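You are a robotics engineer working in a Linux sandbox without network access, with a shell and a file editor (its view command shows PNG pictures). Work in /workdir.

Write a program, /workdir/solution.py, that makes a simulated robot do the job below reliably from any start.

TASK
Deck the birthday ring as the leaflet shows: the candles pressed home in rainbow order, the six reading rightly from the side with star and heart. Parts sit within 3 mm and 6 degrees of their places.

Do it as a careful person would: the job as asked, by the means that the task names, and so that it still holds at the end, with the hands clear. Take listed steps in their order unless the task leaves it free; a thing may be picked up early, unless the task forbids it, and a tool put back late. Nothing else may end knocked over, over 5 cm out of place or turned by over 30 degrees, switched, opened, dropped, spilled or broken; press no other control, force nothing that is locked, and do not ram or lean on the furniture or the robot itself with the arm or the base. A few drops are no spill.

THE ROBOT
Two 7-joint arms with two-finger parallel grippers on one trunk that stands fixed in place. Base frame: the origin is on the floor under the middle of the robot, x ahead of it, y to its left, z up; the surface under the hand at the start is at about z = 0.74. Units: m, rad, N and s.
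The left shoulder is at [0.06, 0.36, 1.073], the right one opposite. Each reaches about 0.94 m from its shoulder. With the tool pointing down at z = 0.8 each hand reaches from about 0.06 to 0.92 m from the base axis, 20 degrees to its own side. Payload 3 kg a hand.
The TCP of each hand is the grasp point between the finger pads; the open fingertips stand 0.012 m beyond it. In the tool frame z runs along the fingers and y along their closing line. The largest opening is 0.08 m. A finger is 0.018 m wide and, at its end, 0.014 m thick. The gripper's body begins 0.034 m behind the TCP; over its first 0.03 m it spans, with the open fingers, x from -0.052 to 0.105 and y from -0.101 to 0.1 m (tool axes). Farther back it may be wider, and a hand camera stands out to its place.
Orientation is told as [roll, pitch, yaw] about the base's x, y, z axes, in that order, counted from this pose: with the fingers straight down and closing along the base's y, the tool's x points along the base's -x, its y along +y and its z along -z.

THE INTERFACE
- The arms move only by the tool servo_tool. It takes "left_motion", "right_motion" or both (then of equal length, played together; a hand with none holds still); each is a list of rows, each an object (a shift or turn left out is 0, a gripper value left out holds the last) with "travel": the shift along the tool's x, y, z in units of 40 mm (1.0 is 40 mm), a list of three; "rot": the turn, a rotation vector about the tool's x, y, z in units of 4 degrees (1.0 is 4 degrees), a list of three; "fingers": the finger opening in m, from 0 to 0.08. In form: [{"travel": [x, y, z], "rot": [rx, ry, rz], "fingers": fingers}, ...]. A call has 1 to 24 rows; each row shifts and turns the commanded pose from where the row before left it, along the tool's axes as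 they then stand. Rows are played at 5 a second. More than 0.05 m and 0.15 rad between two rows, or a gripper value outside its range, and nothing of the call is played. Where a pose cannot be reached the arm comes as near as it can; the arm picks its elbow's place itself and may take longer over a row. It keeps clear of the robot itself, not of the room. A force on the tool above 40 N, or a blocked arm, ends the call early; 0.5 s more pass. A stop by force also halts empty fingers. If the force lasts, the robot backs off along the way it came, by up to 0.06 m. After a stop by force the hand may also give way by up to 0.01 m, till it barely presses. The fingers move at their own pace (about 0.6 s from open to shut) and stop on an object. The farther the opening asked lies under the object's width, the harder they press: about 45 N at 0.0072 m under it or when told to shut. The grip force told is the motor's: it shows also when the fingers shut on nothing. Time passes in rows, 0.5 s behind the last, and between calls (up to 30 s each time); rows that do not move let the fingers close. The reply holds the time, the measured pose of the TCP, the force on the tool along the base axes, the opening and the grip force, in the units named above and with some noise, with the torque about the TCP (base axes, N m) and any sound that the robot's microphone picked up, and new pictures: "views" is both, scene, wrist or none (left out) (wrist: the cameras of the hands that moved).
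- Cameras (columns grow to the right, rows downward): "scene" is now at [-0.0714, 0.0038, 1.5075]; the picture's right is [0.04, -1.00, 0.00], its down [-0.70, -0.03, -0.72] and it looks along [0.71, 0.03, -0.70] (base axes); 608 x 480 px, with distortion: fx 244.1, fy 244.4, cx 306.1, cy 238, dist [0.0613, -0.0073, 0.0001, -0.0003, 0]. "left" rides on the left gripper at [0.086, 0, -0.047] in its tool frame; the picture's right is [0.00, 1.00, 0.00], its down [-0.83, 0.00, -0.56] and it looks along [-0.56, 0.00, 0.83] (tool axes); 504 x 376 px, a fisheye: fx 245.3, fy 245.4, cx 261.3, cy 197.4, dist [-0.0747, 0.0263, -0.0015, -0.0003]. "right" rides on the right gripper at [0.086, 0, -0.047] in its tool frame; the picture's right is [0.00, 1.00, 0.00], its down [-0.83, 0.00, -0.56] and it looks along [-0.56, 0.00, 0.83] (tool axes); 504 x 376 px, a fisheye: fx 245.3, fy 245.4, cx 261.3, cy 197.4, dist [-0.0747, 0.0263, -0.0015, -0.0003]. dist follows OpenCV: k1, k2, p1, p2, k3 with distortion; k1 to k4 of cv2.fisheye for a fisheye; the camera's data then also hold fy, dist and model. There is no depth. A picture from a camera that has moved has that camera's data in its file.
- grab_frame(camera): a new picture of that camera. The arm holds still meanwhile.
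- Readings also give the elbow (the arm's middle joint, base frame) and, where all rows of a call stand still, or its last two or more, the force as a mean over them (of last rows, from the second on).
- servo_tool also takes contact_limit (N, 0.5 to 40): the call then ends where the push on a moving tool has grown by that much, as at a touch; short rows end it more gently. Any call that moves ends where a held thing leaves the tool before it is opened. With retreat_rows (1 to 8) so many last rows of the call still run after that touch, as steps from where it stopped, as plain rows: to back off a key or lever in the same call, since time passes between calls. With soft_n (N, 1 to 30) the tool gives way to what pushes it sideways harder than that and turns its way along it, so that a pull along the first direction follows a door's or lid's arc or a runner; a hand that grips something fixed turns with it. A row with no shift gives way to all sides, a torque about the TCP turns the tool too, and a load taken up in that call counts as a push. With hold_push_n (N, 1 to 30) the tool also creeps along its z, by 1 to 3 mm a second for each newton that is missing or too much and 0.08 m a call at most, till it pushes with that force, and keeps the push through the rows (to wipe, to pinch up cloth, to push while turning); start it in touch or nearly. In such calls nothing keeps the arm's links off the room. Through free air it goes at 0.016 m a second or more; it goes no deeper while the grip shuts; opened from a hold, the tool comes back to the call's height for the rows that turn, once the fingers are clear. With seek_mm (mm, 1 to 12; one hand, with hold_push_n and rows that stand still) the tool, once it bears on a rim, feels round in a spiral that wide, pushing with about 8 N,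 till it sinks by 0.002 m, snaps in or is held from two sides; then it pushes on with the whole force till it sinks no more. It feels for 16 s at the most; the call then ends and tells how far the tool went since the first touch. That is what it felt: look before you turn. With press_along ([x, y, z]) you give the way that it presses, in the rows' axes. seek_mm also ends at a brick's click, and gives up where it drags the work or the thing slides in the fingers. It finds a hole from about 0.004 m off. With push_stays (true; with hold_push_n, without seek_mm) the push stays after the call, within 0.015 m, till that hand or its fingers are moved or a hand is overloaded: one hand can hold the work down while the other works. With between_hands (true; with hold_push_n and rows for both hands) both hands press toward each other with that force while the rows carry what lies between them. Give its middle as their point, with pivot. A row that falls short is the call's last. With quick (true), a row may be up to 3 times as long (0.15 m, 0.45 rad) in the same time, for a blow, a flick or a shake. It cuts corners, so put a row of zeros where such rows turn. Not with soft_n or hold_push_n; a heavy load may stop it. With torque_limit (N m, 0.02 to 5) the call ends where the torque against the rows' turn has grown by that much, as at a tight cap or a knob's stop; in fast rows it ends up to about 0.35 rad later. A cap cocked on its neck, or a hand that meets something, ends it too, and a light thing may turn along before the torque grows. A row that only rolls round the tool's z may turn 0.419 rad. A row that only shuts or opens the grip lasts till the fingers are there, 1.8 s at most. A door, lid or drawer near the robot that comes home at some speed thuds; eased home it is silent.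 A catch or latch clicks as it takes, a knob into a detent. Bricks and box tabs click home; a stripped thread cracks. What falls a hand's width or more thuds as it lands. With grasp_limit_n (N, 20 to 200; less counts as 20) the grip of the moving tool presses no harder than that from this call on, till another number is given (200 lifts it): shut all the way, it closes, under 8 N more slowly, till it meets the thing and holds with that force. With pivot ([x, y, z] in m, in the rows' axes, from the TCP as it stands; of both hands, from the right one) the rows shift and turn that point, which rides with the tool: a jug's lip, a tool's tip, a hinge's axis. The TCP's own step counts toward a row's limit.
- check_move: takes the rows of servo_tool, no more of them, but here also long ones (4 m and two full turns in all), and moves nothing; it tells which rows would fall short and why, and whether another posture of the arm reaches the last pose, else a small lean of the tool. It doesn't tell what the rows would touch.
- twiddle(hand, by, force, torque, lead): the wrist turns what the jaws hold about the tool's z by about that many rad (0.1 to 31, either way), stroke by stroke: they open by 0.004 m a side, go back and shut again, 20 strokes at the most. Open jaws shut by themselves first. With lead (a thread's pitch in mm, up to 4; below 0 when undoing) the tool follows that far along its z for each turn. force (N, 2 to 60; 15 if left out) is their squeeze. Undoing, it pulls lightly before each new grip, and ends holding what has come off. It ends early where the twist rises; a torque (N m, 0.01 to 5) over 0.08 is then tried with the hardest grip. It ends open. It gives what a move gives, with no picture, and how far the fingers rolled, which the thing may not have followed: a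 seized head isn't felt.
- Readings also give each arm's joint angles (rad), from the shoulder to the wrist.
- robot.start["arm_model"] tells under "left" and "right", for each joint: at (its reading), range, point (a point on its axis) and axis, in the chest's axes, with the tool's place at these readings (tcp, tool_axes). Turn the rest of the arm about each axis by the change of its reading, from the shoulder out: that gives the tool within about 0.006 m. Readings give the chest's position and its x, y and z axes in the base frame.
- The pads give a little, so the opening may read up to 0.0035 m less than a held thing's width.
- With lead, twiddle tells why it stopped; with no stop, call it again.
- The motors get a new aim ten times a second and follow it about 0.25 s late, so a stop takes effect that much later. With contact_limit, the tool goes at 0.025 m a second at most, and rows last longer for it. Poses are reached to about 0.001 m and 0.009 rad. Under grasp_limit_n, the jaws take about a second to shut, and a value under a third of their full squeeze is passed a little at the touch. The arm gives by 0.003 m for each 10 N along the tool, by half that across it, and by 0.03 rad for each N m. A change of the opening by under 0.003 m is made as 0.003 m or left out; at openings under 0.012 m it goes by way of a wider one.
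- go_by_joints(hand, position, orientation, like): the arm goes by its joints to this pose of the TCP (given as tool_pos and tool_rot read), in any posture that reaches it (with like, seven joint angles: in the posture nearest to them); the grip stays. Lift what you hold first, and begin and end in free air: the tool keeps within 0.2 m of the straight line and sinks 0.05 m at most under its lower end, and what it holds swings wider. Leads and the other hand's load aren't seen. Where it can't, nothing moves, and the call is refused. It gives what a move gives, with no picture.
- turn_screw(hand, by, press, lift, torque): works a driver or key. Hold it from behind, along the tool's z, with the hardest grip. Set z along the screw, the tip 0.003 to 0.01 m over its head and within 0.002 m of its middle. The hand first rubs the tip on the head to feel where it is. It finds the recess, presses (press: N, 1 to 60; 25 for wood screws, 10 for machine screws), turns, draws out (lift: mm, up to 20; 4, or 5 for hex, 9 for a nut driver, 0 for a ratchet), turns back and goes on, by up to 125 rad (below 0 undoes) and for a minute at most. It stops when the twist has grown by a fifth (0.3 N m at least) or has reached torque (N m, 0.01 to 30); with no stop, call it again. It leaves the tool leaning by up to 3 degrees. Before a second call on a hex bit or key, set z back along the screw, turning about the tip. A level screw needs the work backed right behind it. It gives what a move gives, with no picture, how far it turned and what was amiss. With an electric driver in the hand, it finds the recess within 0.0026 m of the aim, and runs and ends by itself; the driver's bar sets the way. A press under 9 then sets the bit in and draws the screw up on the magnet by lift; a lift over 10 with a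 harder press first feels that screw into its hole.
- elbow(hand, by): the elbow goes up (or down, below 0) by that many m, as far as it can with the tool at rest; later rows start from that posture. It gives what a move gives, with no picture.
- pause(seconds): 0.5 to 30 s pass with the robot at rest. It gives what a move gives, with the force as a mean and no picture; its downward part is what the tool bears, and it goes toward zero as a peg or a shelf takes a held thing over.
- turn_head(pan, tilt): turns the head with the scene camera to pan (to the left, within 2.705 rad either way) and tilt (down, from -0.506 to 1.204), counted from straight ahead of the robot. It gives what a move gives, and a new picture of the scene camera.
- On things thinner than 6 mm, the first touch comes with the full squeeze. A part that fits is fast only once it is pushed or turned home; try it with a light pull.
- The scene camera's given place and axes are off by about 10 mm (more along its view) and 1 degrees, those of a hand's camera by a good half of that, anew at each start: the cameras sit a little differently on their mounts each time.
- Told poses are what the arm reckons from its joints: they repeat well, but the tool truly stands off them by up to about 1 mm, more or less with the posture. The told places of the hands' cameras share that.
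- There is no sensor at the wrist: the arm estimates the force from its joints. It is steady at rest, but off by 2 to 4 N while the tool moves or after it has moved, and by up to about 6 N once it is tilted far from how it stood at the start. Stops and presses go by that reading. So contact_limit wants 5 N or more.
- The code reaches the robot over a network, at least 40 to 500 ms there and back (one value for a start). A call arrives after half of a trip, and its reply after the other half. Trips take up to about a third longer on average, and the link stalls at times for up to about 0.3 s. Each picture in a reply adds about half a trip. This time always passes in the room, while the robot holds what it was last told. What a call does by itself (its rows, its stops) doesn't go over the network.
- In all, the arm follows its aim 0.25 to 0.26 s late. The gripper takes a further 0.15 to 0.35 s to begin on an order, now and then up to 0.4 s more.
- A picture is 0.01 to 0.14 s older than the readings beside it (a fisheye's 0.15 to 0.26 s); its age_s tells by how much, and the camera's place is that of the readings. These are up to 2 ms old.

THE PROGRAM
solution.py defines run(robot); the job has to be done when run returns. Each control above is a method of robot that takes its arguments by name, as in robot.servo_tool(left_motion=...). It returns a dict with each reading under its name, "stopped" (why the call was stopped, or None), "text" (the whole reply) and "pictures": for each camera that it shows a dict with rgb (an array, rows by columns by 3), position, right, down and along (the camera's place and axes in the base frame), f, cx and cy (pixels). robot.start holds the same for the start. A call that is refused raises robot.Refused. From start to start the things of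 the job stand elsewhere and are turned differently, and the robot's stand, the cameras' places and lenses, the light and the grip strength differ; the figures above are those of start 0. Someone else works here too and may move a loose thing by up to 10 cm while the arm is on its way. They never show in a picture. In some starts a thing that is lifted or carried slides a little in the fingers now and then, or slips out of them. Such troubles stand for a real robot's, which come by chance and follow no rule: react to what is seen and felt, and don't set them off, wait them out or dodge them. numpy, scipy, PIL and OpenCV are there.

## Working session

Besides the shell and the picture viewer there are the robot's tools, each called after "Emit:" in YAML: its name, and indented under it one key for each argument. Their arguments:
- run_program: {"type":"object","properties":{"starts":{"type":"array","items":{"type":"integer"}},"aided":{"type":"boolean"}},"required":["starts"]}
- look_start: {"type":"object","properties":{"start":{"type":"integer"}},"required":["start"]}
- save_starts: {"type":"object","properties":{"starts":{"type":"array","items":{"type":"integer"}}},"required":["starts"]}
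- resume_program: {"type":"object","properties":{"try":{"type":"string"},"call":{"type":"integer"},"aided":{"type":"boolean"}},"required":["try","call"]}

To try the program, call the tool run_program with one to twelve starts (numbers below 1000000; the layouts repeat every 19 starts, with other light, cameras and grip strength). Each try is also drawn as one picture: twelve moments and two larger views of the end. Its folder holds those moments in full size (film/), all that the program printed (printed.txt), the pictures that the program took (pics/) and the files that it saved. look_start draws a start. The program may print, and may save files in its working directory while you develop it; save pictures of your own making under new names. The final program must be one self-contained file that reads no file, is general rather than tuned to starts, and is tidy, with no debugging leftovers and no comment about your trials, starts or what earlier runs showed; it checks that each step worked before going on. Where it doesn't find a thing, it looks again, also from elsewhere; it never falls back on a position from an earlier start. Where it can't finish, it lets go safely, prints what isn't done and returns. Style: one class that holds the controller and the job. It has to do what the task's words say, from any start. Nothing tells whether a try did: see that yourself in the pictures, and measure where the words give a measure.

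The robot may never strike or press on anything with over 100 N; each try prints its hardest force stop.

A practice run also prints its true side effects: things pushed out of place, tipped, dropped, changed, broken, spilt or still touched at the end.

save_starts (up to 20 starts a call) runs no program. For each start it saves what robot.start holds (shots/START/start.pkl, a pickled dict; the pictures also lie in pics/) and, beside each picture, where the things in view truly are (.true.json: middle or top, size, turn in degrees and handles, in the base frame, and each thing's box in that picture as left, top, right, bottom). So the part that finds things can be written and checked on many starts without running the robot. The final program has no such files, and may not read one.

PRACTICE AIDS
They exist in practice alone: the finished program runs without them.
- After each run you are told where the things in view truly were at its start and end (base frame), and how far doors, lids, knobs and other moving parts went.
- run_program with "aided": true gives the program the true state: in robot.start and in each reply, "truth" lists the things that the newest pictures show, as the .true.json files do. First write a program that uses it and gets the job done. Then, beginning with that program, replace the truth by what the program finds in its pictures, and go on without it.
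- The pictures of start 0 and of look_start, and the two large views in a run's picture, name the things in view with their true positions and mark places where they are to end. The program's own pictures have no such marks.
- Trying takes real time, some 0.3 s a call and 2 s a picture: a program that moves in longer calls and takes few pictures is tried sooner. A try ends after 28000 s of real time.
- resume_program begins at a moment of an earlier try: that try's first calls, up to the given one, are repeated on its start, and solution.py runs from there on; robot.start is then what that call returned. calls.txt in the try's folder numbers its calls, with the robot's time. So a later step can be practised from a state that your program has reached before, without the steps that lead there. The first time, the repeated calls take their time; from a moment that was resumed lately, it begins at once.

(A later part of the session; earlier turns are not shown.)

Emit:
run_program:
  starts: [12,13,15,16,17,14]
  aided: true

```text
start 12: the program ran to its end; ended at 651 s after 324 calls; force stops 0; side effects: none; picture: runs/022_start12/film.png
truly, at the start (base frame, m): birthday ring middle [0.579, -0.106, 0.753], turned 169.0 degrees; number six middle [0.624, 0.153, 0.801], turned -36.0 degrees; wooden star middle [0.595, 0.113, 0.785], turned -36.0 degrees; wooden heart middle [0.654, 0.194, 0.783], turned -36.0 degrees; birthday candle middle [0.736, -0.358, 0.797], turned -97.0 degrees; birthday candle middle [0.67, -0.4, 0.797], turned -97.0 degrees; birthday candle middle [0.683, -0.3, 0.797], turned -97.0 degrees; birthday candle middle [0.73, -0.407, 0.797], turned -97.0 degrees; birthday candle middle [0.677, -0.35, 0.797], turned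 -97.0 degrees; birthday candle middle [0.742, -0.308, 0.797], turned -97.0 degrees; figure holder middle [0.624, 0.153, 0.753], turned -126.0 degrees; candle block middle [0.706, -0.354, 0.754], turned -97.0 degrees
truly, at the end (base frame, m): birthday ring middle [0.579, -0.106, 0.753], turned 169.0 degrees; number six middle [0.559, -0.204, 0.801], turned 169.0 degrees; wooden star middle [0.63, -0.021, 0.785], turned -11.0 degrees; wooden heart middle [0.563, -0.007, 0.783], turned -12.0 degrees; birthday candle middle [0.674, -0.074, 0.798], turned 40.0 degrees; birthday candle middle [0.672, -0.142, 0.798], turned 13.0 degrees; birthday candle middle [0.627, -0.194, 0.798], turned -64.0 degrees; birthday candle middle [0.501, -0.169, 0.798], turned -124.0 degrees; birthday candle middle [0.479, -0.104, 0.798], turned -75.0 degrees; birthday candle middle [0.504, -0.04, 0.798], turned -116.0 degrees
! transfer blue t206
! transfer orange t297
! transfer purple t368
! transfer purple t428
The ring is decked.
cpu 44 s

start 13: the program ran to its end; ended at 1623 s after 634 calls; force stops 0; side effects: none; picture: runs/022_start13/film.png
truly, at the start (base frame, m): birthday ring middle [0.65, 0.002, 0.753], turned -97.0 degrees; number six middle [0.718, 0.332, 0.801], turned -40.0 degrees; wooden star middle [0.686, 0.293, 0.785], turned -40.0 degrees; wooden heart middle [0.75, 0.371, 0.783], turned -40.0 degrees; birthday candle middle [0.67, -0.262, 0.797], turned -84.0 degrees; birthday candle middle [0.616, -0.318, 0.797], turned -84.0 degrees; birthday candle middle [0.606, -0.219, 0.797], turned -84.0 degrees; birthday candle middle [0.676, -0.312, 0.797], turned -84.0 degrees; birthday candle middle [0.611, -0.268, 0.797],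 turned -84.0 degrees; birthday candle middle [0.665, -0.212, 0.797], turned -84.0 degrees; candle block middle [0.641, -0.265, 0.754], turned -84.0 degrees; figure holder middle [0.718, 0.332, 0.753], turned -130.0 degrees; leaflet middle [0.961, 0.096, 0.873], turned -86.0 degrees
truly, at the end (base frame, m): birthday ring middle [0.649, 0.002, 0.753], turned -98.0 degrees; number six middle [0.748, -0.011, 0.801], turned -97.0 degrees; wooden star middle [0.817, 0.068, 0.744], turned 21.0 degrees; wooden heart middle [0.551, -0.019, 0.783], turned -97.0 degrees; birthday candle middle [0.61, 0.094, 0.798], turned -57.0 degrees; birthday candle middle [0.679, 0.097, 0.798], turned -77.0 degrees; birthday candle middle [0.733, 0.056, 0.798], turned -137.0 degrees; birthday candle middle [0.716, -0.072, 0.798], turned -98.0 degrees; birthday candle middle [0.653, -0.098, 0.798], turned 160.0 degrees; birthday candle middle [0.588, -0.077, 0.798], turned -75.0 degrees
! transfer six t129
! transfer green t170
! transfer green t229
! transfer green t287
! transfer green t345
! transfer green t404
! transfer green t492
! transfer green t556
! transfer blue t725
! transfer blue t794
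! transfer orange t882
! transfer purple t980
! transfer red t1120
! transfer heart t1221
! transfer star t1300
! transfer star t1368
! lower  t1458
! transfer star t1462
Not at its place: star.
cpu 164 s

start 15: the program ran to its end; ended at 1116 s after 467 calls; force stops 0; side effects: none; picture: runs/022_start15/film.png
truly, at the start (base frame, m): birthday ring middle [0.643, 0.002, 0.753], turned -162.0 degrees; number six middle [0.726, 0.337, 0.801], turned -12.0 degrees; wooden star middle [0.715, 0.288, 0.785], turned -12.0 degrees; wooden heart middle [0.737, 0.386, 0.783], turned -12.0 degrees; birthday candle middle [0.773, -0.256, 0.797], turned -68.0 degrees; birthday candle middle [0.736, -0.325, 0.797], turned -68.0 degrees; birthday candle middle [0.698, -0.233, 0.797], turned -68.0 degrees; birthday candle middle [0.792, -0.302, 0.797], turned -68.0 degrees; birthday candle middle [0.717, -0.279, 0.797], turned -68.0 degrees; birthday candle middle [0.754, -0.21, 0.797], turned -68.0 degrees; figure holder middle [0.726, 0.337, 0.753], turned -102.0 degrees; candle block middle [0.745, -0.268, 0.754], turned -68.0 degrees; leaflet middle [0.946, 0.079, 0.873], turned -96.0 degrees
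truly, at the end (base frame, m): birthday ring middle [0.643, 0.002, 0.753], turned -162.0 degrees; number six middle [0.674, -0.092, 0.801], turned -162.0 degrees; wooden star middle [0.646, 0.102, 0.785], turned 18.0 degrees; wooden heart middle [0.581, 0.08, 0.783], turned -162.0 degrees; birthday candle middle [0.709, 0.077, 0.798], turned 159.0 degrees; birthday candle middle [0.742, 0.017, 0.798], turned -20.0 degrees; birthday candle middle [0.728, -0.05, 0.798], turned 41.0 degrees; birthday candle middle [0.606, -0.091, 0.798], turned -19.0 degrees; birthday candle middle [0.555, -0.045, 0.798], turned -102.0 degrees; birthday candle middle [0.545, 0.023, 0.798], turned -74.0 degrees
! transfer six t109
! transfer green t154
! transfer blue t268
! transfer orange t318
! transfer blue t392
! transfer orange t463
! transfer purple t648
! transfer purple t706
! transfer red t804
! transfer red t871
! transfer heart t978
! transfer heart t1051
The ring is decked.
cpu 132 s

start 16: the program ran to its end; ended at 876 s after 428 calls; force stops 0; side effects: none; picture: runs/022_start16/film.png
truly, at the start (base frame, m): birthday ring middle [0.673, 0.076, 0.753], turned -167.0 degrees; number six middle [0.6, 0.364, 0.801], turned -28.0 degrees; wooden star middle [0.577, 0.32, 0.785], turned -28.0 degrees; wooden heart middle [0.624, 0.408, 0.783], turned -28.0 degrees; birthday candle middle [0.787, -0.204, 0.797], turned -119.0 degrees; birthday candle middle [0.71, -0.219, 0.797], turned -119.0 degrees; birthday candle middle [0.758, -0.131, 0.797], turned -119.0 degrees; birthday candle middle [0.762, -0.248, 0.797], turned -119.0 degrees; birthday candle middle [0.734, -0.175, 0.797], turned -119.0 degrees; birthday candle middle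 [0.811, -0.16, 0.797], turned -119.0 degrees; figure holder middle [0.601, 0.364, 0.753], turned -118.0 degrees; candle block middle [0.76, -0.189, 0.754], turned -119.0 degrees
truly, at the end (base frame, m): birthday ring middle [0.673, 0.075, 0.753], turned -167.0 degrees; number six middle [0.696, -0.022, 0.801], turned -166.0 degrees; wooden star middle [0.684, 0.175, 0.785], turned 13.0 degrees; wooden heart middle [0.618, 0.159, 0.783], turned 13.0 degrees; birthday candle middle [0.746, 0.144, 0.798], turned -105.0 degrees; birthday candle middle [0.773, 0.081, 0.798], turned 143.0 degrees; birthday candle middle [0.753, 0.015, 0.798], turned -70.0 degrees; birthday candle middle [0.628, -0.014, 0.798], turned -107.0 degrees; birthday candle middle [0.581, 0.036, 0.798], turned -92.0 degrees; birthday candle middle [0.577, 0.104, 0.798], turned -92.0 degrees; figure holder middle [0.6, 0.362, 0.753], turned -118.0 degrees
! transfer six t86
! transfer green t170
! transfer yellow t230
! transfer yellow t293
! transfer orange t404
! transfer blue t521
! transfer blue t586
! transfer heart t757
The ring is decked.
cpu 76 s

start 17: the program ran to its end; ended at 1797 s after 794 calls; force stops 0; side effects: none; picture: runs/022_start17/film.png
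truly, at the start (base frame, m): birthday ring middle [0.601, -0.065, 0.753], turned -106.0 degrees; number six middle [0.678, 0.225, 0.801], turned -29.0 degrees; wooden star middle [0.654, 0.182, 0.785], turned -29.0 degrees; wooden heart middle [0.703, 0.269, 0.783], turned -29.0 degrees; birthday candle middle [0.66, -0.394, 0.797], turned -116.0 degrees; birthday candle middle [0.584, -0.412, 0.797], turned -116.0 degrees; birthday candle middle [0.628, -0.323, 0.797], turned -116.0 degrees; birthday candle middle [0.638, -0.439, 0.797], turned -116.0 degrees; birthday candle middle [0.606, -0.368, 0.797], turned -116.0 degrees; birthday candle middle [0.682, -0.349, 0.797], turned -116.0 degrees; figure holder middle [0.678, 0.225, 0.753], turned -119.0 degrees; leaflet middle [0.905, -0.005, 0.873], turned -93.0 degrees; candle block middle [0.633, -0.381, 0.754], turned -116.0 degrees
truly, at the end (base frame, m): birthday ring middle [0.601, -0.065, 0.753], turned -105.0 degrees; number six middle [0.698, -0.091, 0.801], turned -106.0 degrees; wooden star middle [0.332, -0.02, 0.744], turned -134.0 degrees; wooden heart middle [0.783, 0.222, 0.773], turned 152.0 degrees; birthday candle middle [0.576, 0.032, 0.798], turned -117.0 degrees; birthday candle middle [0.644, 0.025, 0.798], turned -117.0 degrees; birthday candle middle [0.692, -0.023, 0.798], turned 15.0 degrees; birthday candle middle [0.658, -0.147, 0.798], turned -51.0 degrees; birthday candle middle [0.592, -0.165, 0.798], turned 118.0 degrees; birthday candle middle [0.53, -0.135, 0.798], turned -61.0 degrees; card game middle [0.34, 0.8, 0.749], turned 4.0 degrees; raisin box middle [0.48, 0.82, 0.749], turned -10.0 degrees; candle block middle [0.633, -0.381, 0.754], turned -116.0 degrees
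! transfer six t88
! transfer six t151
! transfer green t257
! transfer green t321
! transfer yellow t422
! transfer blue t499
! transfer blue t563
! transfer purple t703
! transfer purple t764
! transfer heart t898
! transfer star t947
! transfer star t1015
! transfer star t1070
! approach star t1144
! approach star t1153
! transfer star t1171
! lower  t1245
! lower  t1252
! transfer star t1280
! approach star t1350
! approach star t1359
! transfer star t1380
! lower  t1450
! lower  t1458
! transfer star t1489
! approach star t1562
! approach star t1571
! transfer star t1600
Not at its place: heart, star.
cpu 206 s

start 14: the program ran to its end; ended at 680 s after 308 calls; force stops 0; side effects: none; picture: runs/022_start14/film.png
truly, at the start (base frame, m): birthday ring middle [0.648, 0.018, 0.753], turned 159.0 degrees; number six middle [0.797, 0.318, 0.801], turned 35.0 degrees; wooden star middle [0.826, 0.277, 0.785], turned 35.0 degrees; wooden heart middle [0.769, 0.359, 0.783], turned 35.0 degrees; birthday candle middle [0.733, -0.266, 0.797], turned -96.0 degrees; birthday candle middle [0.668, -0.31, 0.797], turned -96.0 degrees; birthday candle middle [0.678, -0.21, 0.797], turned -96.0 degrees; birthday candle middle [0.728, -0.316, 0.797], turned -96.0 degrees; birthday candle middle [0.673, -0.26, 0.797], turned -96.0 degrees; birthday candle middle [0.738, -0.216, 0.797], turned -96.0 degrees; candle block middle [0.703, -0.263, 0.754], turned -96.0 degrees; card game middle [0.44, 0.9, 0.749], turned 4.0 degrees; raisin box middle [0.58, 0.92, 0.749], turned -10.0 degrees
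truly, at the end (base frame, m): birthday ring middle [0.648, 0.017, 0.753], turned 159.0 degrees; number six middle [0.612, -0.076, 0.801], turned 159.0 degrees; wooden star middle [0.916, 0.296, 0.744], turned 168.0 degrees; wooden heart middle [0.65, 0.118, 0.783], turned -21.0 degrees; birthday candle middle [0.747, 0.033, 0.798], turned -72.0 degrees; birthday candle middle [0.734, -0.034, 0.798], turned 6.0 degrees; birthday candle middle [0.681, -0.077, 0.798], turned -72.0 degrees; birthday candle middle [0.561, -0.031, 0.798], turned -129.0 degrees; birthday candle middle [0.55, 0.037, 0.798], turned -63.0 degrees; birthday candle middle [0.586, 0.095, 0.798], turned -117.0 degrees
! transfer green t144
! transfer blue t254
! transfer orange t329
! transfer star t495
Not at its place: star.
cpu 35 s
```

```bash
cd /workdir && ls && ls dev && wc -l dev/p*.py && cat dev/build.sh && cat dev/tr.sh
```

```text
__pycache__
dev
pics
runs
shots
solution.py
start0
v
bak1
bak2
bak3
base.py
build.sh
cam.py
colours.py
debug.py
edit.py
exp1.py
exp2.py
falltest.py
layouts.py
lib.py
p1_const.py
p2_geom.py
p3_vision.py
p4_arm.py
p5_job.py
plantest.py
ringfit.py
show.py
summ.py
tr.sh
worlds.pkl
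   68 dev/p1_const.py
  168 dev/p2_geom.py
  429 dev/p3_vision.py
  243 dev/p4_arm.py
  543 dev/p5_job.py
   23 dev/plantest.py
 1474 total
cd /workdir; cat dev/p[1-5]_*.py > solution.py; [ "$1" = final ] || sed "s/DROP = 0.0/DROP = ${1:-0.0}/" dev/debug.py >> solution.py; python3 -m py_compile solution.py; wc -l solution.py
# tr.sh try t0 t1 [fits]: the trace between two robot times
awk -v a=$2 -v b=$3 -v f=$4 '{ if (match($0,/ t[0-9]+ /)) t=substr($0,RSTART+2,RLENGTH-3)+0; if (t>=a && t<=b && (f || $1!="fit")) print }' /workdir/runs/$1/trace.txt | sed "s/F\[[^]]*, \([^],]*\)\]/Fz\1/; s/the commanded pose is now the measured one//; s/{'contact_limit': \([0-9]*\)}/c\1/; s/  */ /g" | cut -c1-${W:-170}
```

```bash
cd /workdir && cat dev/p1_const.py dev/p2_geom.py
```

```text
"""Decks the birthday ring: six, candles, heart and star, in the leaflet's order.

Poses are 4 x 4 matrices in the base frame, lengths are in metres. A part's frame lies at
the middle of its foot, with z up along it and x across a figure's face. The ring's frame
lies at the middle of its top, with y toward the six.
"""
from itertools import product
from types import SimpleNamespace

import cv2
import numpy as np
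from scipy.ndimage import gaussian_filter1d
from scipy.spatial.transform import Rotation

HANDS = ("left", "right")
CANDLES = ("red", "orange", "yellow", "green", "blue", "purple")
FIGURES = ("six", "star", "heart")
STEPS = (("six",), ("green", "yellow"), ("blue", "orange"), ("purple", "red"), ("heart", "star"))
# Each part's place, as its angle round the ring in degrees.
PLACES = {"six": 90, "green": 50, "yellow": 130, "blue": 10, "orange": 170,
          "purple": 330, "red": 210, "heart": 290, "star": 250}

TABLE = 0.74
RING_TOP = TABLE + 0.026
FOOT = TABLE + 0.010  # height of a part's foot, in the ring as in its stand
RING_OUTER, RING_INNER, RING_PLACES, BRASS = 0.126, 0.074, 0.100, 0.0168
WORK_AREA = np.array([(0.2, -0.65), (1.1, 0.65)])
SLOT = (0.0105, 0.0043)  # half length and half width
STANDS = {CANDLES: (0.075, 0.055, 0.028), FIGURES: (0.08, 0.045, 0.026)}  # the same, and height
LEAFLET = (0.21, 0.14, 0.265)  # half width, backward lean and height of the standing sheet
LEAFLET_PROP = 0.193  # how far behind its lower edge the prop stands

# Chroma (red against blue, green against both) of each material, in light and in shade.
CHROMA = {
    "red": [(0.43, -0.26), (0.52, -0.28)], "orange": [(0.44, -0.02), (0.53, -0.07)],
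    "yellow": [(0.31, 0.17), (0.42, 0.14)], "green": [(0.0, 0.30), (0.07, 0.28)],
    "blue": [(-0.41, -0.07), (-0.30, -0.06)], "purple": [(-0.16, -0.20), (-0.04, -0.17)],
    "six": [(-0.33, 0.14), (-0.21, 0.15)], "heart": [(0.11, -0.16), (0.20, -0.19)],
    "wood": [(0.19, 0.02), (0.27, 0.02)], "cloth": [(-0.08, 0.02), (-0.15, -0.01)],
    "grey": [(0.01, 0.0)],
}
CHROMA_BINS = 128

SHOULDERS = {"left": np.array([0.06, 0.36, 1.073]), "right": np.array([0.06, -0.36, 1.073])}
SIDE = {"left": 1, "right": -1}
FLANGE, WRIST_OFFSET = 0.207, 0.088  # from the TCP back to the last joint, and on to the wrist
CAMERA = (0.086, 0, -0.047)  # in the tool's frame
STRETCH = 0.712  # farthest use of the wrist from the shoulder
SPIN_MIDDLE, SPIN_RANGE = -0.785, 2.6  # usable travel of the last joint
MAX_LEAN = np.radians(62)  # of the tool
ARM_STIFFNESS = 1800  # N/m
FINGERS_DOWN = np.diag([-1.0, 1.0, -1.0, 1.0])
TRAVEL_HEIGHT = 0.96  # of the TCP, so that a held part clears the standing ones
ABOVE_PARTS = TABLE + 0.124
RELAY_COST = 3.0  # of setting a part down on its way home, to change hands or grips
MAX_TRIES = 8  # transfers of one part
HOVER = 0.021  # of a part over its seat, from where it is lowered with care
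# Where to try next when a part meets a rim: toward the hand's camera and across, in mm.
NUDGES = ((0, 0), (0, 0), (1.5, 0), (-1.5, 0), (0, 1.2), (0, -1.2), (3, 0), (-3, 0),
          (2, 1.6), (-2, -1.6), (2, -1.6), (-2, 1.6), (4.5, 0), (-4.5, 0))
# Where a part is gripped: on solid wood or wax, since the pads can catch in an opening.
GRIP_POINT = {**dict.fromkeys(CANDLES, (0, 0, 0.072)), "six": (-0.007, 0, 0.078),
              "star": (0, 0, 0.056), "heart": (0, 0, 0.055)}
# How far from its foot a fallen part may be gripped: a figure by its waist or its tab.
FALLEN_GRIPS = {**dict.fromkeys(CANDLES, (0.072, 0.052, 0.018)), "six": (0.045, 0.008),
                "star": (0.052, 0.008), "heart": (0.051, 0.008)}


def pose_at(position=(0, 0, 0), yaw=0.0):
    pose = np.eye(4)
    pose[:2, :2] = [[np.cos(yaw), -np.sin(yaw)], [np.sin(yaw), np.cos(yaw)]]
    pose[:3, 3] = position
    return pose


def twist(x):
    """The pose of a shift x[:3] and a rotation vector x[3:6]."""
    pose = pose_at(x[:3])
    pose[:3, :3] = cv2.Rodrigues(np.array(x[3:6], float))[0]
    return pose


def shifted(pose, by):
    return pose_at(by) @ pose


def carry(pose, points):
    return np.asarray(points) @ pose[:3, :3].T + pose[:3, 3]


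def yaw_of(pose):
    return np.arctan2(pose[1, 0], pose[0, 0])


def lean_of(pose):
    return np.arccos(np.clip(pose[2, 2], -1, 1))


def turn_between(a, b):
    """The rotation vector from pose a to pose b, in a's axes."""
    return Rotation.from_matrix(a[:3, :3].T @ b[:3, :3]).as_rotvec()


def nearest(poses, pose):
    """The one of these poses that is turned least from that pose."""
    return min(poses, key=lambda other: np.linalg.norm(turn_between(other, pose)))


def distance(a, b):
    return np.linalg.norm(a[:3, 3] - b[:3, 3])


def circle(radius, count, start=0.0, end=2 * np.pi, closed=False):
    angles = np.linspace(start, end, count, endpoint=closed)
    return radius * np.c_[np.cos(angles), np.sin(angles), np.zeros(count)]


def place_of(name):
    """A part's pose in the ring's frame when it is home."""
    angle = np.radians(PLACES[name])
    return pose_at([RING_PLACES * np.cos(angle), RING_PLACES * np.sin(angle), FOOT - RING_TOP])


def seats_at(place, ring):
    return [ring @ place_of(place) @ turn for turn in symmetries(place)]


def symmetries(name):
    """The turns about its own axis that leave a part looking the same."""
    count = 24 if name in CANDLES else 1 if name == "six" else 2
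    return [pose_at(yaw=2 * np.pi * i / count) for i in range(count)]


def agrees(name, pose, due, within=0.003):
    """Whether a part is that near to where it is due, and turned from it by under 6 degrees."""
    turn = turn_between(nearest([due @ same for same in symmetries(name)], pose), pose)
    turn = turn[:2] if name in CANDLES else turn
    middle = pose_at([0, 0, 0.04])
    return distance(pose @ middle, due @ middle) < within and np.linalg.norm(turn) < np.radians(6)


def fallen(pose):
    return lean_of(pose) > 0.25


def standing_postures(name):
    count = 24 // len(symmetries(name))
    return [pose_at([0, 0, FOOT], np.radians(15 * i)) for i in range(count)]


def middle_of(name):
    return np.array([0, 0, 0.056 if name == "six" else 0.046])


def half_thickness(name):
    return 0.0075 if name in CANDLES else 0.004


def lying_poses(name, spot, heading):
    """A part's poses, either side up, when it lies flat on that spot with its top toward `heading`."""
    flat = pose_at(spot + [0, 0, half_thickness(name)], heading) @ twist([0, 0, 0, 0, np.pi / 2, 0])
    return [flat @ pose_at(-middle_of(name), roll + np.pi / 2 * (name in FIGURES)) for roll in (0, np.pi)]


def shape_of(name, pose):
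    return (FREE_SHAPES if fallen(pose) else SEATED_SHAPES)[name]


def candle_shape(seated):
    """What shows of a candle, as convex pieces; its profile is given as height and radius in mm."""
    foot = [(16.2, 7.5)] if seated else [(0, 4.5), (0.4, 6), (1.5, 7.1), (3, 7.5)]
    pieces = [foot + [(35, 7.5)], [(35, 7.5), (60, 7.5)],
              [(60, 7.5), (84, 7.5), (89, 6.6), (92, 4.6), (95, 1.3)]]
    return [np.vstack([circle(radius, 24) + [0, 0, height] for height, radius in piece]) / 1000
            for piece in pieces]


def figure_shape(name):
    """The painted part of a figure, as convex pieces; its outline is given in mm."""
    def arc(x, z, radius, start, end, count):
        return circle(radius, count, np.radians(start), np.radians(end), True)[:, :2] + [x, z]

    outlines = [[(-10, 18), (10, 18), (10, 30), (-10, 30)]]
    if name == "six":
        outlines += [np.vstack([arc(0, 45, 25, a, a + 30, 4), arc(0, 45, 11, a, a + 30, 2)])
                     for a in range(0, 360, 30)]
        spine = [(-18, 45), (-17.5, 56), (-14.3, 68), (-8.3, 79), (0.3, 88.2), (12, 95)]
        dots = [arc(x, z, 7, 0, 342, 20) for x, z in spine]
        outlines += [np.vstack(pair) for pair in zip(dots, dots[1:])]
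    elif name == "heart":
        half = np.vstack([arc(12, 51.3, 15, -40, 143, 16), [(0, 27), (10, 27)]])
        outlines += [half, half * [-1, 1]]
    else:
        tips, notches = arc(0, 44, 27, 90, 378, 5), arc(0, 44, 14, 54, 414, 6)
        outlines += [[tips[i], notches[i], (0, 44), notches[i + 1]] for i in range(5)]
    return [np.array([(x, y, z) for y in (-4, 4) for x, z in outline]) / 1000
            for outline in outlines]


def ring_edges():
    """Points on the edges of the ring's top, the way off the wood at each, and which are rims."""
    out = circle(1, 120)
    points, ways = [out * RING_OUTER, out * RING_INNER], [out, -out]
    for name in PLACES:
        middle = place_of(name)[:3, 3] * [1, 1, 0]
        if name in CANDLES:
            points.append(middle + circle(BRASS, 28) + [0, 0, 0.0006])
            ways.append(-circle(1, 28))
        else:
            for side in (-1, 1):
                points.append([middle + [t * SLOT[0], side * SLOT[1], 0]
                               for t in np.linspace(-0.7, 0.7, 6)])
                ways.append([(0, -side, 0)] * 6)
    points = np.vstack(points)
    return points, np.vstack(ways), np.arange(len(points)) < 2 * len(out)


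def chroma_tables():
    """For each material, how likely it is at each quantised chroma."""
    axis = np.linspace(-0.8, 0.8, CHROMA_BINS)
    x, y = np.meshgrid(axis, axis, indexing="ij")
    weights = {name: sum(np.exp(-((x - a) ** 2 + (y - b) ** 2) / (2 * 0.06 ** 2)) for a, b in tones)
               for name, tones in CHROMA.items()}
    total = sum(weights.values()) + 1e-4
    tables = {name: (w / total).astype(np.float32).ravel() for name, w in weights.items()}
    tables["star"] = tables["yellow"]
    tables["painted"] = sum(tables[name] for name in PLACES if name != "star")
    return tables


FREE_SHAPES = {name: candle_shape(False) if name in CANDLES else figure_shape(name) for name in PLACES}
SEATED_SHAPES = {**FREE_SHAPES, **{name: candle_shape(True) for name in CANDLES}}
RING_POINTS, RING_WAYS, RING_RIMS = ring_edges()
LIKELIHOOD = chroma_tables()
```

```bash
cd /workdir && cat dev/p3_vision.py
```

```text
def make_view(picture, mount):
    """A picture with its camera, whose told pose is corrected by the twist `mount`."""
    told = pose_at(picture["position"])
    axes = np.array([picture["right"], picture["down"], picture["along"]]).T
    told[:3, :3] = Rotation.from_matrix(axes).as_matrix()
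    rgb = np.asarray(picture["rgb"], np.float32)
    r, g, b = cv2.split(cv2.GaussianBlur(rgb, (0, 0), 0.7))
    chroma = np.array([r - b, (2 * g - r - b) / np.sqrt(3)]) / (r + g + b + 8)
    bins = np.round((np.clip(chroma, -0.8, 0.8) / 1.6 + 0.5) * (CHROMA_BINS - 1)).astype(int)
    view = SimpleNamespace(
        rgb=rgb, code=bins[0] * CHROMA_BINS + bins[1], maps={}, told=told, pose=told @ twist(mount),
        focal=np.array([picture["f"], picture["fy"]]), fisheye=picture["model"] == "fisheye",
        centre=np.array([picture["cx"], picture["cy"]]), dist=np.array(picture["dist"], float))
    rows, columns = np.indices(rgb.shape[:2])
    valid = np.zeros(rgb.shape[:2], bool)
    valid[3:-3, 3:-3] = True
    if view.fisheye:
        valid &= np.hypot(columns - view.centre[0], rows - view.centre[1]) < 0.94 * view.focal[0]
    fingers = (rows > 0.6 * len(rows)) * view.fisheye * likeness(view, "grey")
    view.valid = valid.astype(np.float32)
    view.open = (view.valid * (1 - fingers)).astype(np.float32)
    return view


def likeness(view, material):
    if material not in view.maps:
        view.maps[material] = LIKELIHOOD[material][view.code]
    return view.maps[material]


def lens(view, t):
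    """The lens's stretch at an angle (fisheye) or a tangent (else) off its axis."""
    terms = view.dist[:4] if view.fisheye else view.dist[:2]
    return 1 + sum(k * t ** (2 * i + 2) for i, k in enumerate(terms))


def project(view, points):
    local = (points - view.pose[:3, 3]) @ view.pose[:3, :3]
    off = np.hypot(local[..., 0], local[..., 1]) + 1e-9
    t = np.minimum(np.arctan2(off, local[..., 2]), 1.5 if view.fisheye else 1.15)
    t = t if view.fisheye else np.tan(t)
    return local[..., :2] * (t * lens(view, t) / off)[..., None] * view.focal + view.centre


def on_level(view, pixel, height):
    """Where a pixel's ray meets that height within the work area, or None."""
    x = (pixel - view.centre) / view.focal
    t = off = np.linalg.norm(x) + 1e-9
    for _ in range(10):
        t = off / lens(view, t)
    t = t if view.fisheye else np.arctan(t)
    ray = view.pose[:3, :3] @ np.r_[x / off * np.sin(t), np.cos(t)]
    spot = view.pose[:3, 3] + ray * (height - view.pose[2, 3]) / min(ray[2], -1e-6)
    return spot if (WORK_AREA[0] < spot[:2]).all() and (spot[:2] < WORK_AREA[1]).all() else None


def sample(image, pixels):
    """Image values at a two-dimensional array of pixels; zero outside."""
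    pixels = pixels.astype(np.float32)
    return cv2.remap(image, pixels[..., 0], pixels[..., 1], cv2.INTER_LINEAR)


def solve(residuals, x, slack, scale):
    """Robust least squares on pixel residuals, with x held near zero within `slack`."""
    for _ in range(6):
        r = residuals(x)
        jacobian = np.array([(residuals(x + 1e-5 * e) - r) / 1e-5 for e in np.eye(len(x))])
        weighted = jacobian / (scale ** 2 + r ** 2) / 4
        x = x - np.linalg.solve(weighted @ jacobian.T + np.diag(slack ** -2.0),
                                weighted @ r + x / slack ** 2)
    return x


def silhouette(view, shape, pose):
    """A shape's mask in a window of the picture, the window, and its pieces' outlines."""
    pixels = np.split(project(view, carry(pose, np.vstack(shape))).astype(np.float32),
                      np.cumsum([len(piece) for piece in shape])[:-1])
    low, high = np.vstack(pixels).min(0), np.vstack(pixels).max(0)
    pad = 4 + 0.15 * (high - low).max()
    size = np.array(view.valid.shape[::-1])
    low = np.clip(low - pad, 0, size - 2).astype(int)
    high = np.clip(high + pad, low + 2, size).astype(int)
    mask = np.zeros(3 * (high - low)[::-1], np.uint8)
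    hulls = [cv2.convexHull(p, returnPoints=False)[:, 0] for p in pixels]
    for p, hull in zip(pixels, hulls):
        cv2.fillConvexPoly(mask, np.round((p[hull] - low) * 3 + 1).astype(np.int32), 255)
    mask = cv2.resize(mask, tuple(high - low), interpolation=cv2.INTER_AREA) / np.float32(255)
    return mask, np.s_[low[1]:high[1], low[0]:high[0]], pixels, hulls


def overlap(views, name, shape, pose):
    """How well a part at that pose explains its colour in the views, from 0 to 1."""
    total, weight = 0.0, 0.15
    for view in views:
        mask, window, _, _ = silhouette(view, shape, pose)
        own = likeness(view, name)[window] * view.valid[window]
        other = view.open[window] * np.clip(1 - likeness(view, "painted")[window], 0, 1)
        hit, miss = (own * mask).sum(), (other * mask).sum()
        seen = (hit + miss) / (mask.sum() + 20)
        total += seen * hit / (own.sum() + miss + 1)
        weight += seen
    return total / weight


def part_edges(view, shape, pose):
    """Points of a shape on its outline in a view, with the outline's outward normals."""
    mask, window, pixels, hulls = silhouette(view, shape, pose)
    points, normals = [], []
    for piece, p, hull in zip(shape, pixels, hulls):
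        for a, b in zip(hull, np.roll(hull, -1)):
            step = p[b] - p[a]
            length = np.linalg.norm(step) + 1e-6
            count = int(min(length, 300) / 2.5) + 1
            points += [piece[a] + (piece[b] - piece[a]) * (i + 0.5) / count for i in range(count)]
            normals += [np.array([step[1], -step[0]]) / length] * count
    points, normals = np.array(points), np.array(normals)
    at = project(view, carry(pose, points))
    beyond = at + 2.0 * normals - [window[1].start, window[0].start]
    free = np.nonzero(sample(mask, beyond[None])[0] < 0.15)[0]
    free = free[np.unique(np.round(at[free] / 2), axis=0, return_index=True)[1]]
    return points[free], normals[free]


def ring_edges_in(view, pose):
    """The ring's edge points that stand out in a view, with their normals off the wood."""
    points, ways = carry(pose, RING_POINTS), RING_WAYS @ pose[:3, :3].T
    at = project(view, points)
    along = project(view, points + 1e-4 * np.cross(pose[:3, 2], ways)) - at
    normals = along[:, ::-1] * [1, -1] / (np.linalg.norm(along, axis=1)[:, None] + 1e-12)
    normals *= np.sign(((project(view, points + 1e-4 * ways) - at) * normals).sum(1))[:, None]
    shown = ((view.pose[:3, 3] - points) * ways).sum(1) < 0
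    shown |= ~RING_RIMS
    return RING_POINTS[shown], normals[shown]


def match_edges(view, name, shape, pose, reach):
    """Finds the edges of a part or the ring within `reach` pixels of where that pose puts them."""
    if name == "ring":
        points, normals = ring_edges_in(view, pose)
        own = likeness(view, "wood")
        signal = own * view.rgb[..., 2]
    else:
        points, normals = part_edges(view, shape, pose)
        signal = own = likeness(view, name)
    if len(points) == 0:
        return points, normals, normals, 0
    steps = np.arange(-reach - 3, reach + 3.1, 0.5)
    at = project(view, carry(pose, points))
    lines = at[:, None] + steps[:, None] * normals[:, None]
    slope = np.linalg.norm(gaussian_filter1d(sample(view.rgb, lines), 1.4, 1, order=1), axis=2)
    level, own = sample(signal, lines), sample(own * view.valid, lines)
    fall = 1 - level[:, 10:] / (level[:, :-10] + 1e-3)
    gate = (own[:, :-10] > 0.5) & (fall > 0.25) & (sample(view.valid, lines)[:, 10:] > 0.9)
    before, middle, after = slope[:, 4:-6], slope[:, 5:-5], slope[:, 6:-4]
    strength = middle * gate * (middle >= before) * (middle > after)
    best = np.arange(len(points)), strength.argmax(1)
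    found = strength[best] > 1.5
    bend = np.minimum(before[best] - 2 * middle[best] + after[best], -1e-6)
    offset = steps[5:-5][best[1]] + 0.25 * (before[best] - after[best]) / bend
    expected = sample(view.open, at[None])[0] > 0.5
    return points[found], (at + offset[:, None] * normals)[found], normals[found], expected.sum()


def edge_errors(view, pose, match):
    points, pixels, normals, _ = match
    return ((project(view, carry(pose, points)) - pixels) * normals).sum(1)


def refine(views, name, shape, pose, slack, prior=None, pivot=(0, 0, 0), reaches=(6, 3, 2)):
    """Fits a pose to edges, within `slack` of the prior; gives it with the share of edges met."""
    hinge, back = (pose if prior is None else prior) @ pose_at(pivot), pose_at(-np.array(pivot))
    start = pose @ pose_at(pivot)
    x = np.r_[(np.linalg.inv(hinge) @ start)[:3, 3], turn_between(hinge, start)]

    def errors(y):
        return np.concatenate([edge_errors(view, hinge @ twist(y) @ back, match)
                               for view, match in zip(views, matches)])

    for reach in reaches:
        matches = [match_edges(view, name, shape, hinge @ twist(x) @ back, reach) for view in views]
        x = solve(errors, x, np.array(slack), reach / 4)
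    met = (np.abs(errors(x)) < 1.0).sum() / (sum(match[3] for match in matches) + 20)
    return hinge @ twist(x) @ back, met


def level_map(view, image, height, xs, ys):
    x, y = np.meshgrid(xs, ys, indexing="ij")
    return sample(image, project(view, np.stack([x, y, np.full_like(x, height)], -1)))


def search_ring(view):
    """The ring's rough pose in one view: a wooden annulus, turned so that its places fit."""
    xs, ys = (np.arange(low, high, 0.004) for low, high in WORK_AREA.T)
    clear = view.open * (1 - likeness(view, "painted"))
    wood = level_map(view, clear * (2 * likeness(view, "wood") - 1), RING_TOP, xs, ys)
    radius = np.hypot(*np.mgrid[-38:39, -38:39]) * 0.004
    kernel = np.where((radius > RING_INNER) & (radius < RING_OUTER), 1.0, -0.8 * (radius < 0.15))
    score = np.minimum(cv2.filter2D(wood, -1, kernel),
                       2.5 * cv2.filter2D(wood, -1, np.maximum(kernel, 0)))
    i, j = np.unravel_index(score.argmax(), score.shape)
    pose, _ = refine([view], "ring", None, pose_at([xs[i], ys[j], RING_TOP]),
                     [0.01, 0.01, 0.02, 0.01, 0.01, 1e-4], reaches=(24, 12, 5))
    turns = [pose @ pose_at(yaw=yaw) for yaw in np.radians(np.arange(0, 40, 2.0))]
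    pose = max(turns, key=lambda turned: places_met(view, turned))
    turns = [pose @ pose_at(yaw=yaw) for yaw in np.radians(np.arange(0, 360, 40))]
    return max(turns, key=lambda turned: places_met(view, turned))


def places_met(view, pose):
    """How many edge points of the ring's sockets and slots are found where that pose puts them."""
    match = match_edges(view, "ring", None, pose, 2)
    inside = np.abs(np.hypot(match[0][:, 0], match[0][:, 1]) - RING_PLACES) < 0.02
    return np.exp(-edge_errors(view, pose, match)[inside] ** 2 / 4).sum()


def fit_mount(views, poses):
    """The camera's mounting twist and the ring's pose, from the ring as fitted in each view."""
    matches = [match_edges(view, "ring", None, pose, 2) for view, pose in zip(views, poses)]
    flat = pose_at([*np.median([p[:2, 3] for p in poses], 0), RING_TOP], yaw_of(poses[0]))

    def errors(x):
        for view in views:
            view.pose = view.told @ twist(x[:6])
        return [edge_errors(view, flat @ twist(x[6:]), m) for view, m in zip(views, matches)]

    x = np.zeros(12)
    slack = np.array([0.01, 0.01, 0.02, 0.03, 0.03, 0.03, 0.1, 0.1, 1e-4, 1e-4, 1e-4, 1.0])
    for scale in (10, 2, 0.7):
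        x = solve(lambda y: np.concatenate(errors(y)), x, slack, scale)
    return x[:6], flat @ twist(x[6:]), [np.median(np.abs(e)) for e in errors(x)]


def without(view, parts):
    """The view with the pixels left out that these parts account for."""
    valid = view.valid.copy()
    for name, pose in parts.items():
        mask, window, _, _ = silhouette(view, shape_of(name, pose), pose)
        valid[window] *= cv2.dilate(mask, np.ones((9, 9))) < 0.1
    return SimpleNamespace(**{**vars(view), "valid": valid, "open": view.open * valid})


def colour_spots(views, name):
    """Up to three points over the table at which the views agree on a part's colour, best first."""
    xs, ys = (np.arange(low, high, 0.005) for low, high in WORK_AREA.T)
    zs = TABLE + np.arange(0.005, 0.09, 0.015)
    shown, refuted = np.array([
        [[level_map(view, image, z, xs, ys) for z in zs]
         for image in (view.valid * likeness(view, name), view.open * (1 - likeness(view, "painted")))]
        for view in views]).swapaxes(0, 1)
    hull = shown.mean(0) ** 2 * np.clip(1 - refuted, 0, 1).prod(0)
    z, x, y = np.meshgrid(zs, xs, ys, indexing="ij")
    spots = []
    for _ in range(3):
        peak = cv2.GaussianBlur(hull.sum(0), (0, 0), 4).argmax()
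        near = hull * (np.hypot(x - x.flat[peak], y - y.flat[peak]) < 0.07)
        if near.sum() > 8:
            spots.append(np.array([np.average(axis, weights=near) for axis in (x, y, z)]))
        hull = hull - near
    return spots


def crowd_of(spots):
    """The middle of the thickest crowd among the spots."""
    apart = np.linalg.norm(np.array(spots)[:, None] - spots, axis=2)
    return np.mean(spots, 0, where=apart[np.minimum(apart, 0.13).sum(1).argmin(), :, None] < 0.13)


def climb(views, name, shape, guesses, freedoms, count):
    """The best few guesses, each shifted and turned until it best explains the part's colour."""
    extra = np.diag([1, 1, 1, 30, 30, 30])[freedoms]
    moves = np.vstack([np.c_[circle(1, 6), np.zeros((6, 3))], extra, -extra])
    scored = sorted(((overlap(views, name, shape, p), p) for p in guesses), key=lambda s: -s[0])
    tops = []
    for score, pose in scored[:count]:
        for step in (0.008, 0.004, 0.002, 0.001):
            for _ in range(6):
                centre = carry(pose, middle_of(name))
                trials = [shifted(twist(step * move) @ shifted(pose, -centre), centre) for move in moves]
                scores = [overlap(views, name, shape, trial) for trial in trials]
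                if max(scores) <= score:
                    break
                score, pose = max(scores), trials[np.argmax(scores)]
        tops.append((score, pose))
    return [pose for _, pose in sorted(tops, key=lambda top: -top[0])]


def sighting(views, name, shape, pose, met):
    """A fitted pose, with how well it explains the views; zero where it does so too poorly."""
    covered = overlap(views, name, shape, pose)
    return SimpleNamespace(pose=pose, score=(met + covered) * (met > 0.35 and covered > 0.45))


def search_standing(views, name, postures):
    """The best sighting of a part that stands in a hole, in one of the postures, at any blob."""
    shape, middle = SEATED_SHAPES[name], middle_of(name) + [0, 0, 0.008 * (name in CANDLES)]
    guesses, spots = list(postures[:1]), []
    for view in views:
        _, _, stats, centres = cv2.connectedComponentsWithStats(
            (likeness(view, name) * view.valid > 0.5).astype(np.uint8))
        for blob in 1 + np.argsort(-stats[1:, cv2.CC_STAT_AREA])[:5]:
            spot = on_level(view, centres[blob], carry(postures[0], middle)[2])
            if (stats[blob, cv2.CC_STAT_AREA] > 15 and spot is not None
                    and all(np.linalg.norm(spot - other) > 0.008 for other in spots)):
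                spots.append(spot)
                guesses += [shifted(p, spot - carry(p, middle)) for p in postures]
    pose = climb(views, name, shape, guesses, [5] * (len(postures) > 1), 4)[0]
    spin = 0.1 if name in FIGURES else 1e-4
    upright, leaning = (refine(views, name, shape, pose, [0.01, 0.01, 0.0006, lean, lean, spin],
                               pivot=(0, 0, 0.01), reaches=(8, 5, 3, 2)) for lean in (0.005, 0.05))
    return sighting(views, name, shape, *(leaning if leaning[1] > upright[1] + 0.12 else upright))


def search_loose(views, name, spot):
    """The best sighting of a part that rests near a spot in any way at all."""
    turns = Rotation.random(400 if name in CANDLES else 2000, random_state=0).as_rotvec()
    guesses = [twist([*spot, *turn]) @ pose_at(-middle_of(name)) for turn in turns]
    poses = climb(views, name, FREE_SHAPES[name], guesses, [2, 3, 4, 5], 8)[:4]
    if name in CANDLES:
        poses = [poses[0], poses[0] @ twist([0, 0, 0.093, np.pi, 0, 0])]
    return max((fit_loose(views, name, pose) for pose in poses),
               key=lambda seen: seen.score + (name in CANDLES) * wick_shows(views, seen.pose))


def wick_shows(views, pose):
    """How pale the views are where a candle at that pose has its wick, from 0 to 1."""
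    wick = carry(pose, np.linspace([0, 0, 0.097], [0, 0, 0.102], 4))
    return np.mean([sample(view.rgb.min(2), project(view, wick[None])) for view in views]) / 255


def fit_loose(views, name, pose):
    """Fits a part near a pose: flat on the table, ring or a stand, unless the views say otherwise."""
    shape, middle = FREE_SHAPES[name], middle_of(name)
    slack = np.array([0.005, 0.005, 0.005, 0.1, 0.1, 0.1 if name in FIGURES else 1e-4])
    pose, met = refine(views, name, shape, pose, slack, pivot=middle)
    if name in CANDLES:
        pose = pose @ pose_at(yaw=np.arctan2(-pose[2, 1], -pose[2, 0]))  # makes its y axis level
    free = sighting(views, name, shape, pose, met)
    spot = carry(pose, middle)
    spot[2] = TABLE if spot[2] - half_thickness(name) < TABLE + 0.013 else RING_TOP + 0.001
    flat = nearest(lying_poses(name, spot, np.arctan2(pose[1, 2], pose[0, 2])), pose)
    upward = np.abs(flat[2, :3]) > 0.5
    slack *= np.where(np.r_[upward, ~upward], 0.02, 1)
    flat = sighting(views, name, shape, *refine(views, name, shape, flat, slack, pivot=middle))
    return flat if flat.score > free.score - 0.1 else free


def fit_held(view, name, tool, held, give, slides=(0,)):
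    """A held part's pose in the tool's frame, after one of these slides, and its share of edges met.

    A figure between flat pads shows only its edge, from which little but its place across is sure.
    """
    grip, shape = np.linalg.inv(held), FREE_SHAPES[name]
    along = 1e-5 if name in FIGURES and not by_edges(name, grip) else 1
    slack = [along * give, give, along * give / 3, 0.006, along * 0.006, 1e-4]
    fits = []
    for slide in slides:
        pose, met = refine([view], name, shape, shifted(tool @ held, [0, 0, -slide]), slack,
                           pivot=grip[:3, 3], reaches=(4, 2) if give < 0.001 else (8, 5, 3, 2))
        fits.append((met + overlap([view], name, shape, pose) + 0.08 * (abs(slide) < 1e-4), met, pose))
    _, met, pose = max(fits, key=lambda fit: fit[0])
    return np.linalg.inv(tool) @ pose, met


def stands_upright(view, name, pose):
    """Whether a view along a figure's edge shows it standing straight, near that pose."""
    pose, met = refine([view], name, SEATED_SHAPES[name], pose_at(pose[:3, 3], yaw_of(pose)),
                       [0.002, 0.002, 0.0006, 0.05, 0.005, 0.01], pivot=(0, 0, 0.01),
                       reaches=(12, 8, 5, 3, 2))
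    return met > 0.35 and lean_of(pose) < np.radians(2)


def bare_spots(view):
    """The roomiest spots of bare cloth in front of the robot: to its right, ahead, to its left."""
    xs, ys = np.arange(0.1, 0.9, 0.01), np.arange(-0.7, 0.7, 0.01)
    bare = level_map(view, likeness(view, "cloth") * view.valid, TABLE, xs, ys) > 0.5
    room = 0.01 * cv2.distanceTransform(bare.astype(np.uint8), cv2.DIST_L2, 5)
    x, y = np.meshgrid(xs, ys, indexing="ij")
    spots = []
    for side in (-0.25, 0.0, 0.25):
        best = np.argmax(np.minimum(room, 0.15) - 0.3 * np.hypot(x - 0.5, y - side))
        if room.flat[best] > 0.08:
            spots.append(np.array([x.flat[best], y.flat[best], TABLE]))
    return spots


def leaflet_face(across, up):
    """Points of the leaflet's face in its own frame: mid lower edge, x away from the reader."""
    _, depth, height = LEAFLET
    share = np.asarray(up) / np.hypot(depth, height)
    return np.stack(np.broadcast_arrays(depth * share, across, TABLE + height * share), -1)


def leaflet_scores(view, guesses, margin):
    """For rows of x, y and yaw: how well pale paper ends at the leaflet's outline there."""
    half, slant = LEAFLET[0], np.hypot(*LEAFLET[1:])
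    t = np.linspace(0.05, 0.95, 10)
    across, up, flat = (2 * t - 1) * half, t * slant, np.ones_like(t)
    points = np.stack([leaflet_face(np.r_[across, across, flat * (half - m), flat * (m - half)],
                                    np.r_[flat * m, flat * (slant - m), up, up])
                       for m in (margin, -margin)]).reshape(-1, 3)
    x, y, yaw = guesses.T[..., None]
    cos, sin = np.cos(yaw), np.sin(yaw)
    pixels = project(view, np.stack(np.broadcast_arrays(
        x + cos * points[:, 0] - sin * points[:, 1], y + sin * points[:, 0] + cos * points[:, 1],
        points[:, 2]), -1))
    paper = view.rgb.min(2) * np.clip(1 - likeness(view, "wood") - likeness(view, "painted"), 0, 1)
    inside, outside = np.split(sample(paper, pixels), 2, axis=1)
    seen = np.minimum(*np.split(sample(view.open, pixels), 2, axis=1))
    return (seen * np.clip((inside - outside) / (inside + outside + 40), -0.2, 0.2)).mean(1) / 0.2


def fit_leaflet(views, pose):
    """The leaflet's pose near a rough one, narrowed down by its outline in the views."""
    guesses = np.array([[*pose[:2, 3], yaw_of(pose)]])
    for step, margin in ((0.015, 0.014), (0.006, 0.008), (0.002, 0.004)):
        around = np.mgrid[-2:3, -2:3, -2:3].reshape(3, -1).T * [step, step, 3 * step]
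        guesses = (guesses[:, None] + around).reshape(-1, 3)
        scores = sum(leaflet_scores(view, guesses, margin) for view in views)
        guesses = guesses[np.argsort(-scores, kind="stable")[:3]]
    return pose_at([*guesses[0, :2], 0], guesses[0, 2])


def search_leaflet(view):
    guesses = np.mgrid[0.5:1.15:0.02, -0.5:0.51:0.02, -0.8:0.81:0.1].reshape(3, -1).T
    scores = np.concatenate([leaflet_scores(view, some, 0.014) for some in np.array_split(guesses, 8)])
    x, y, yaw = guesses[scores.argmax()]
    return fit_leaflet([view], pose_at([x, y, 0], yaw))
```

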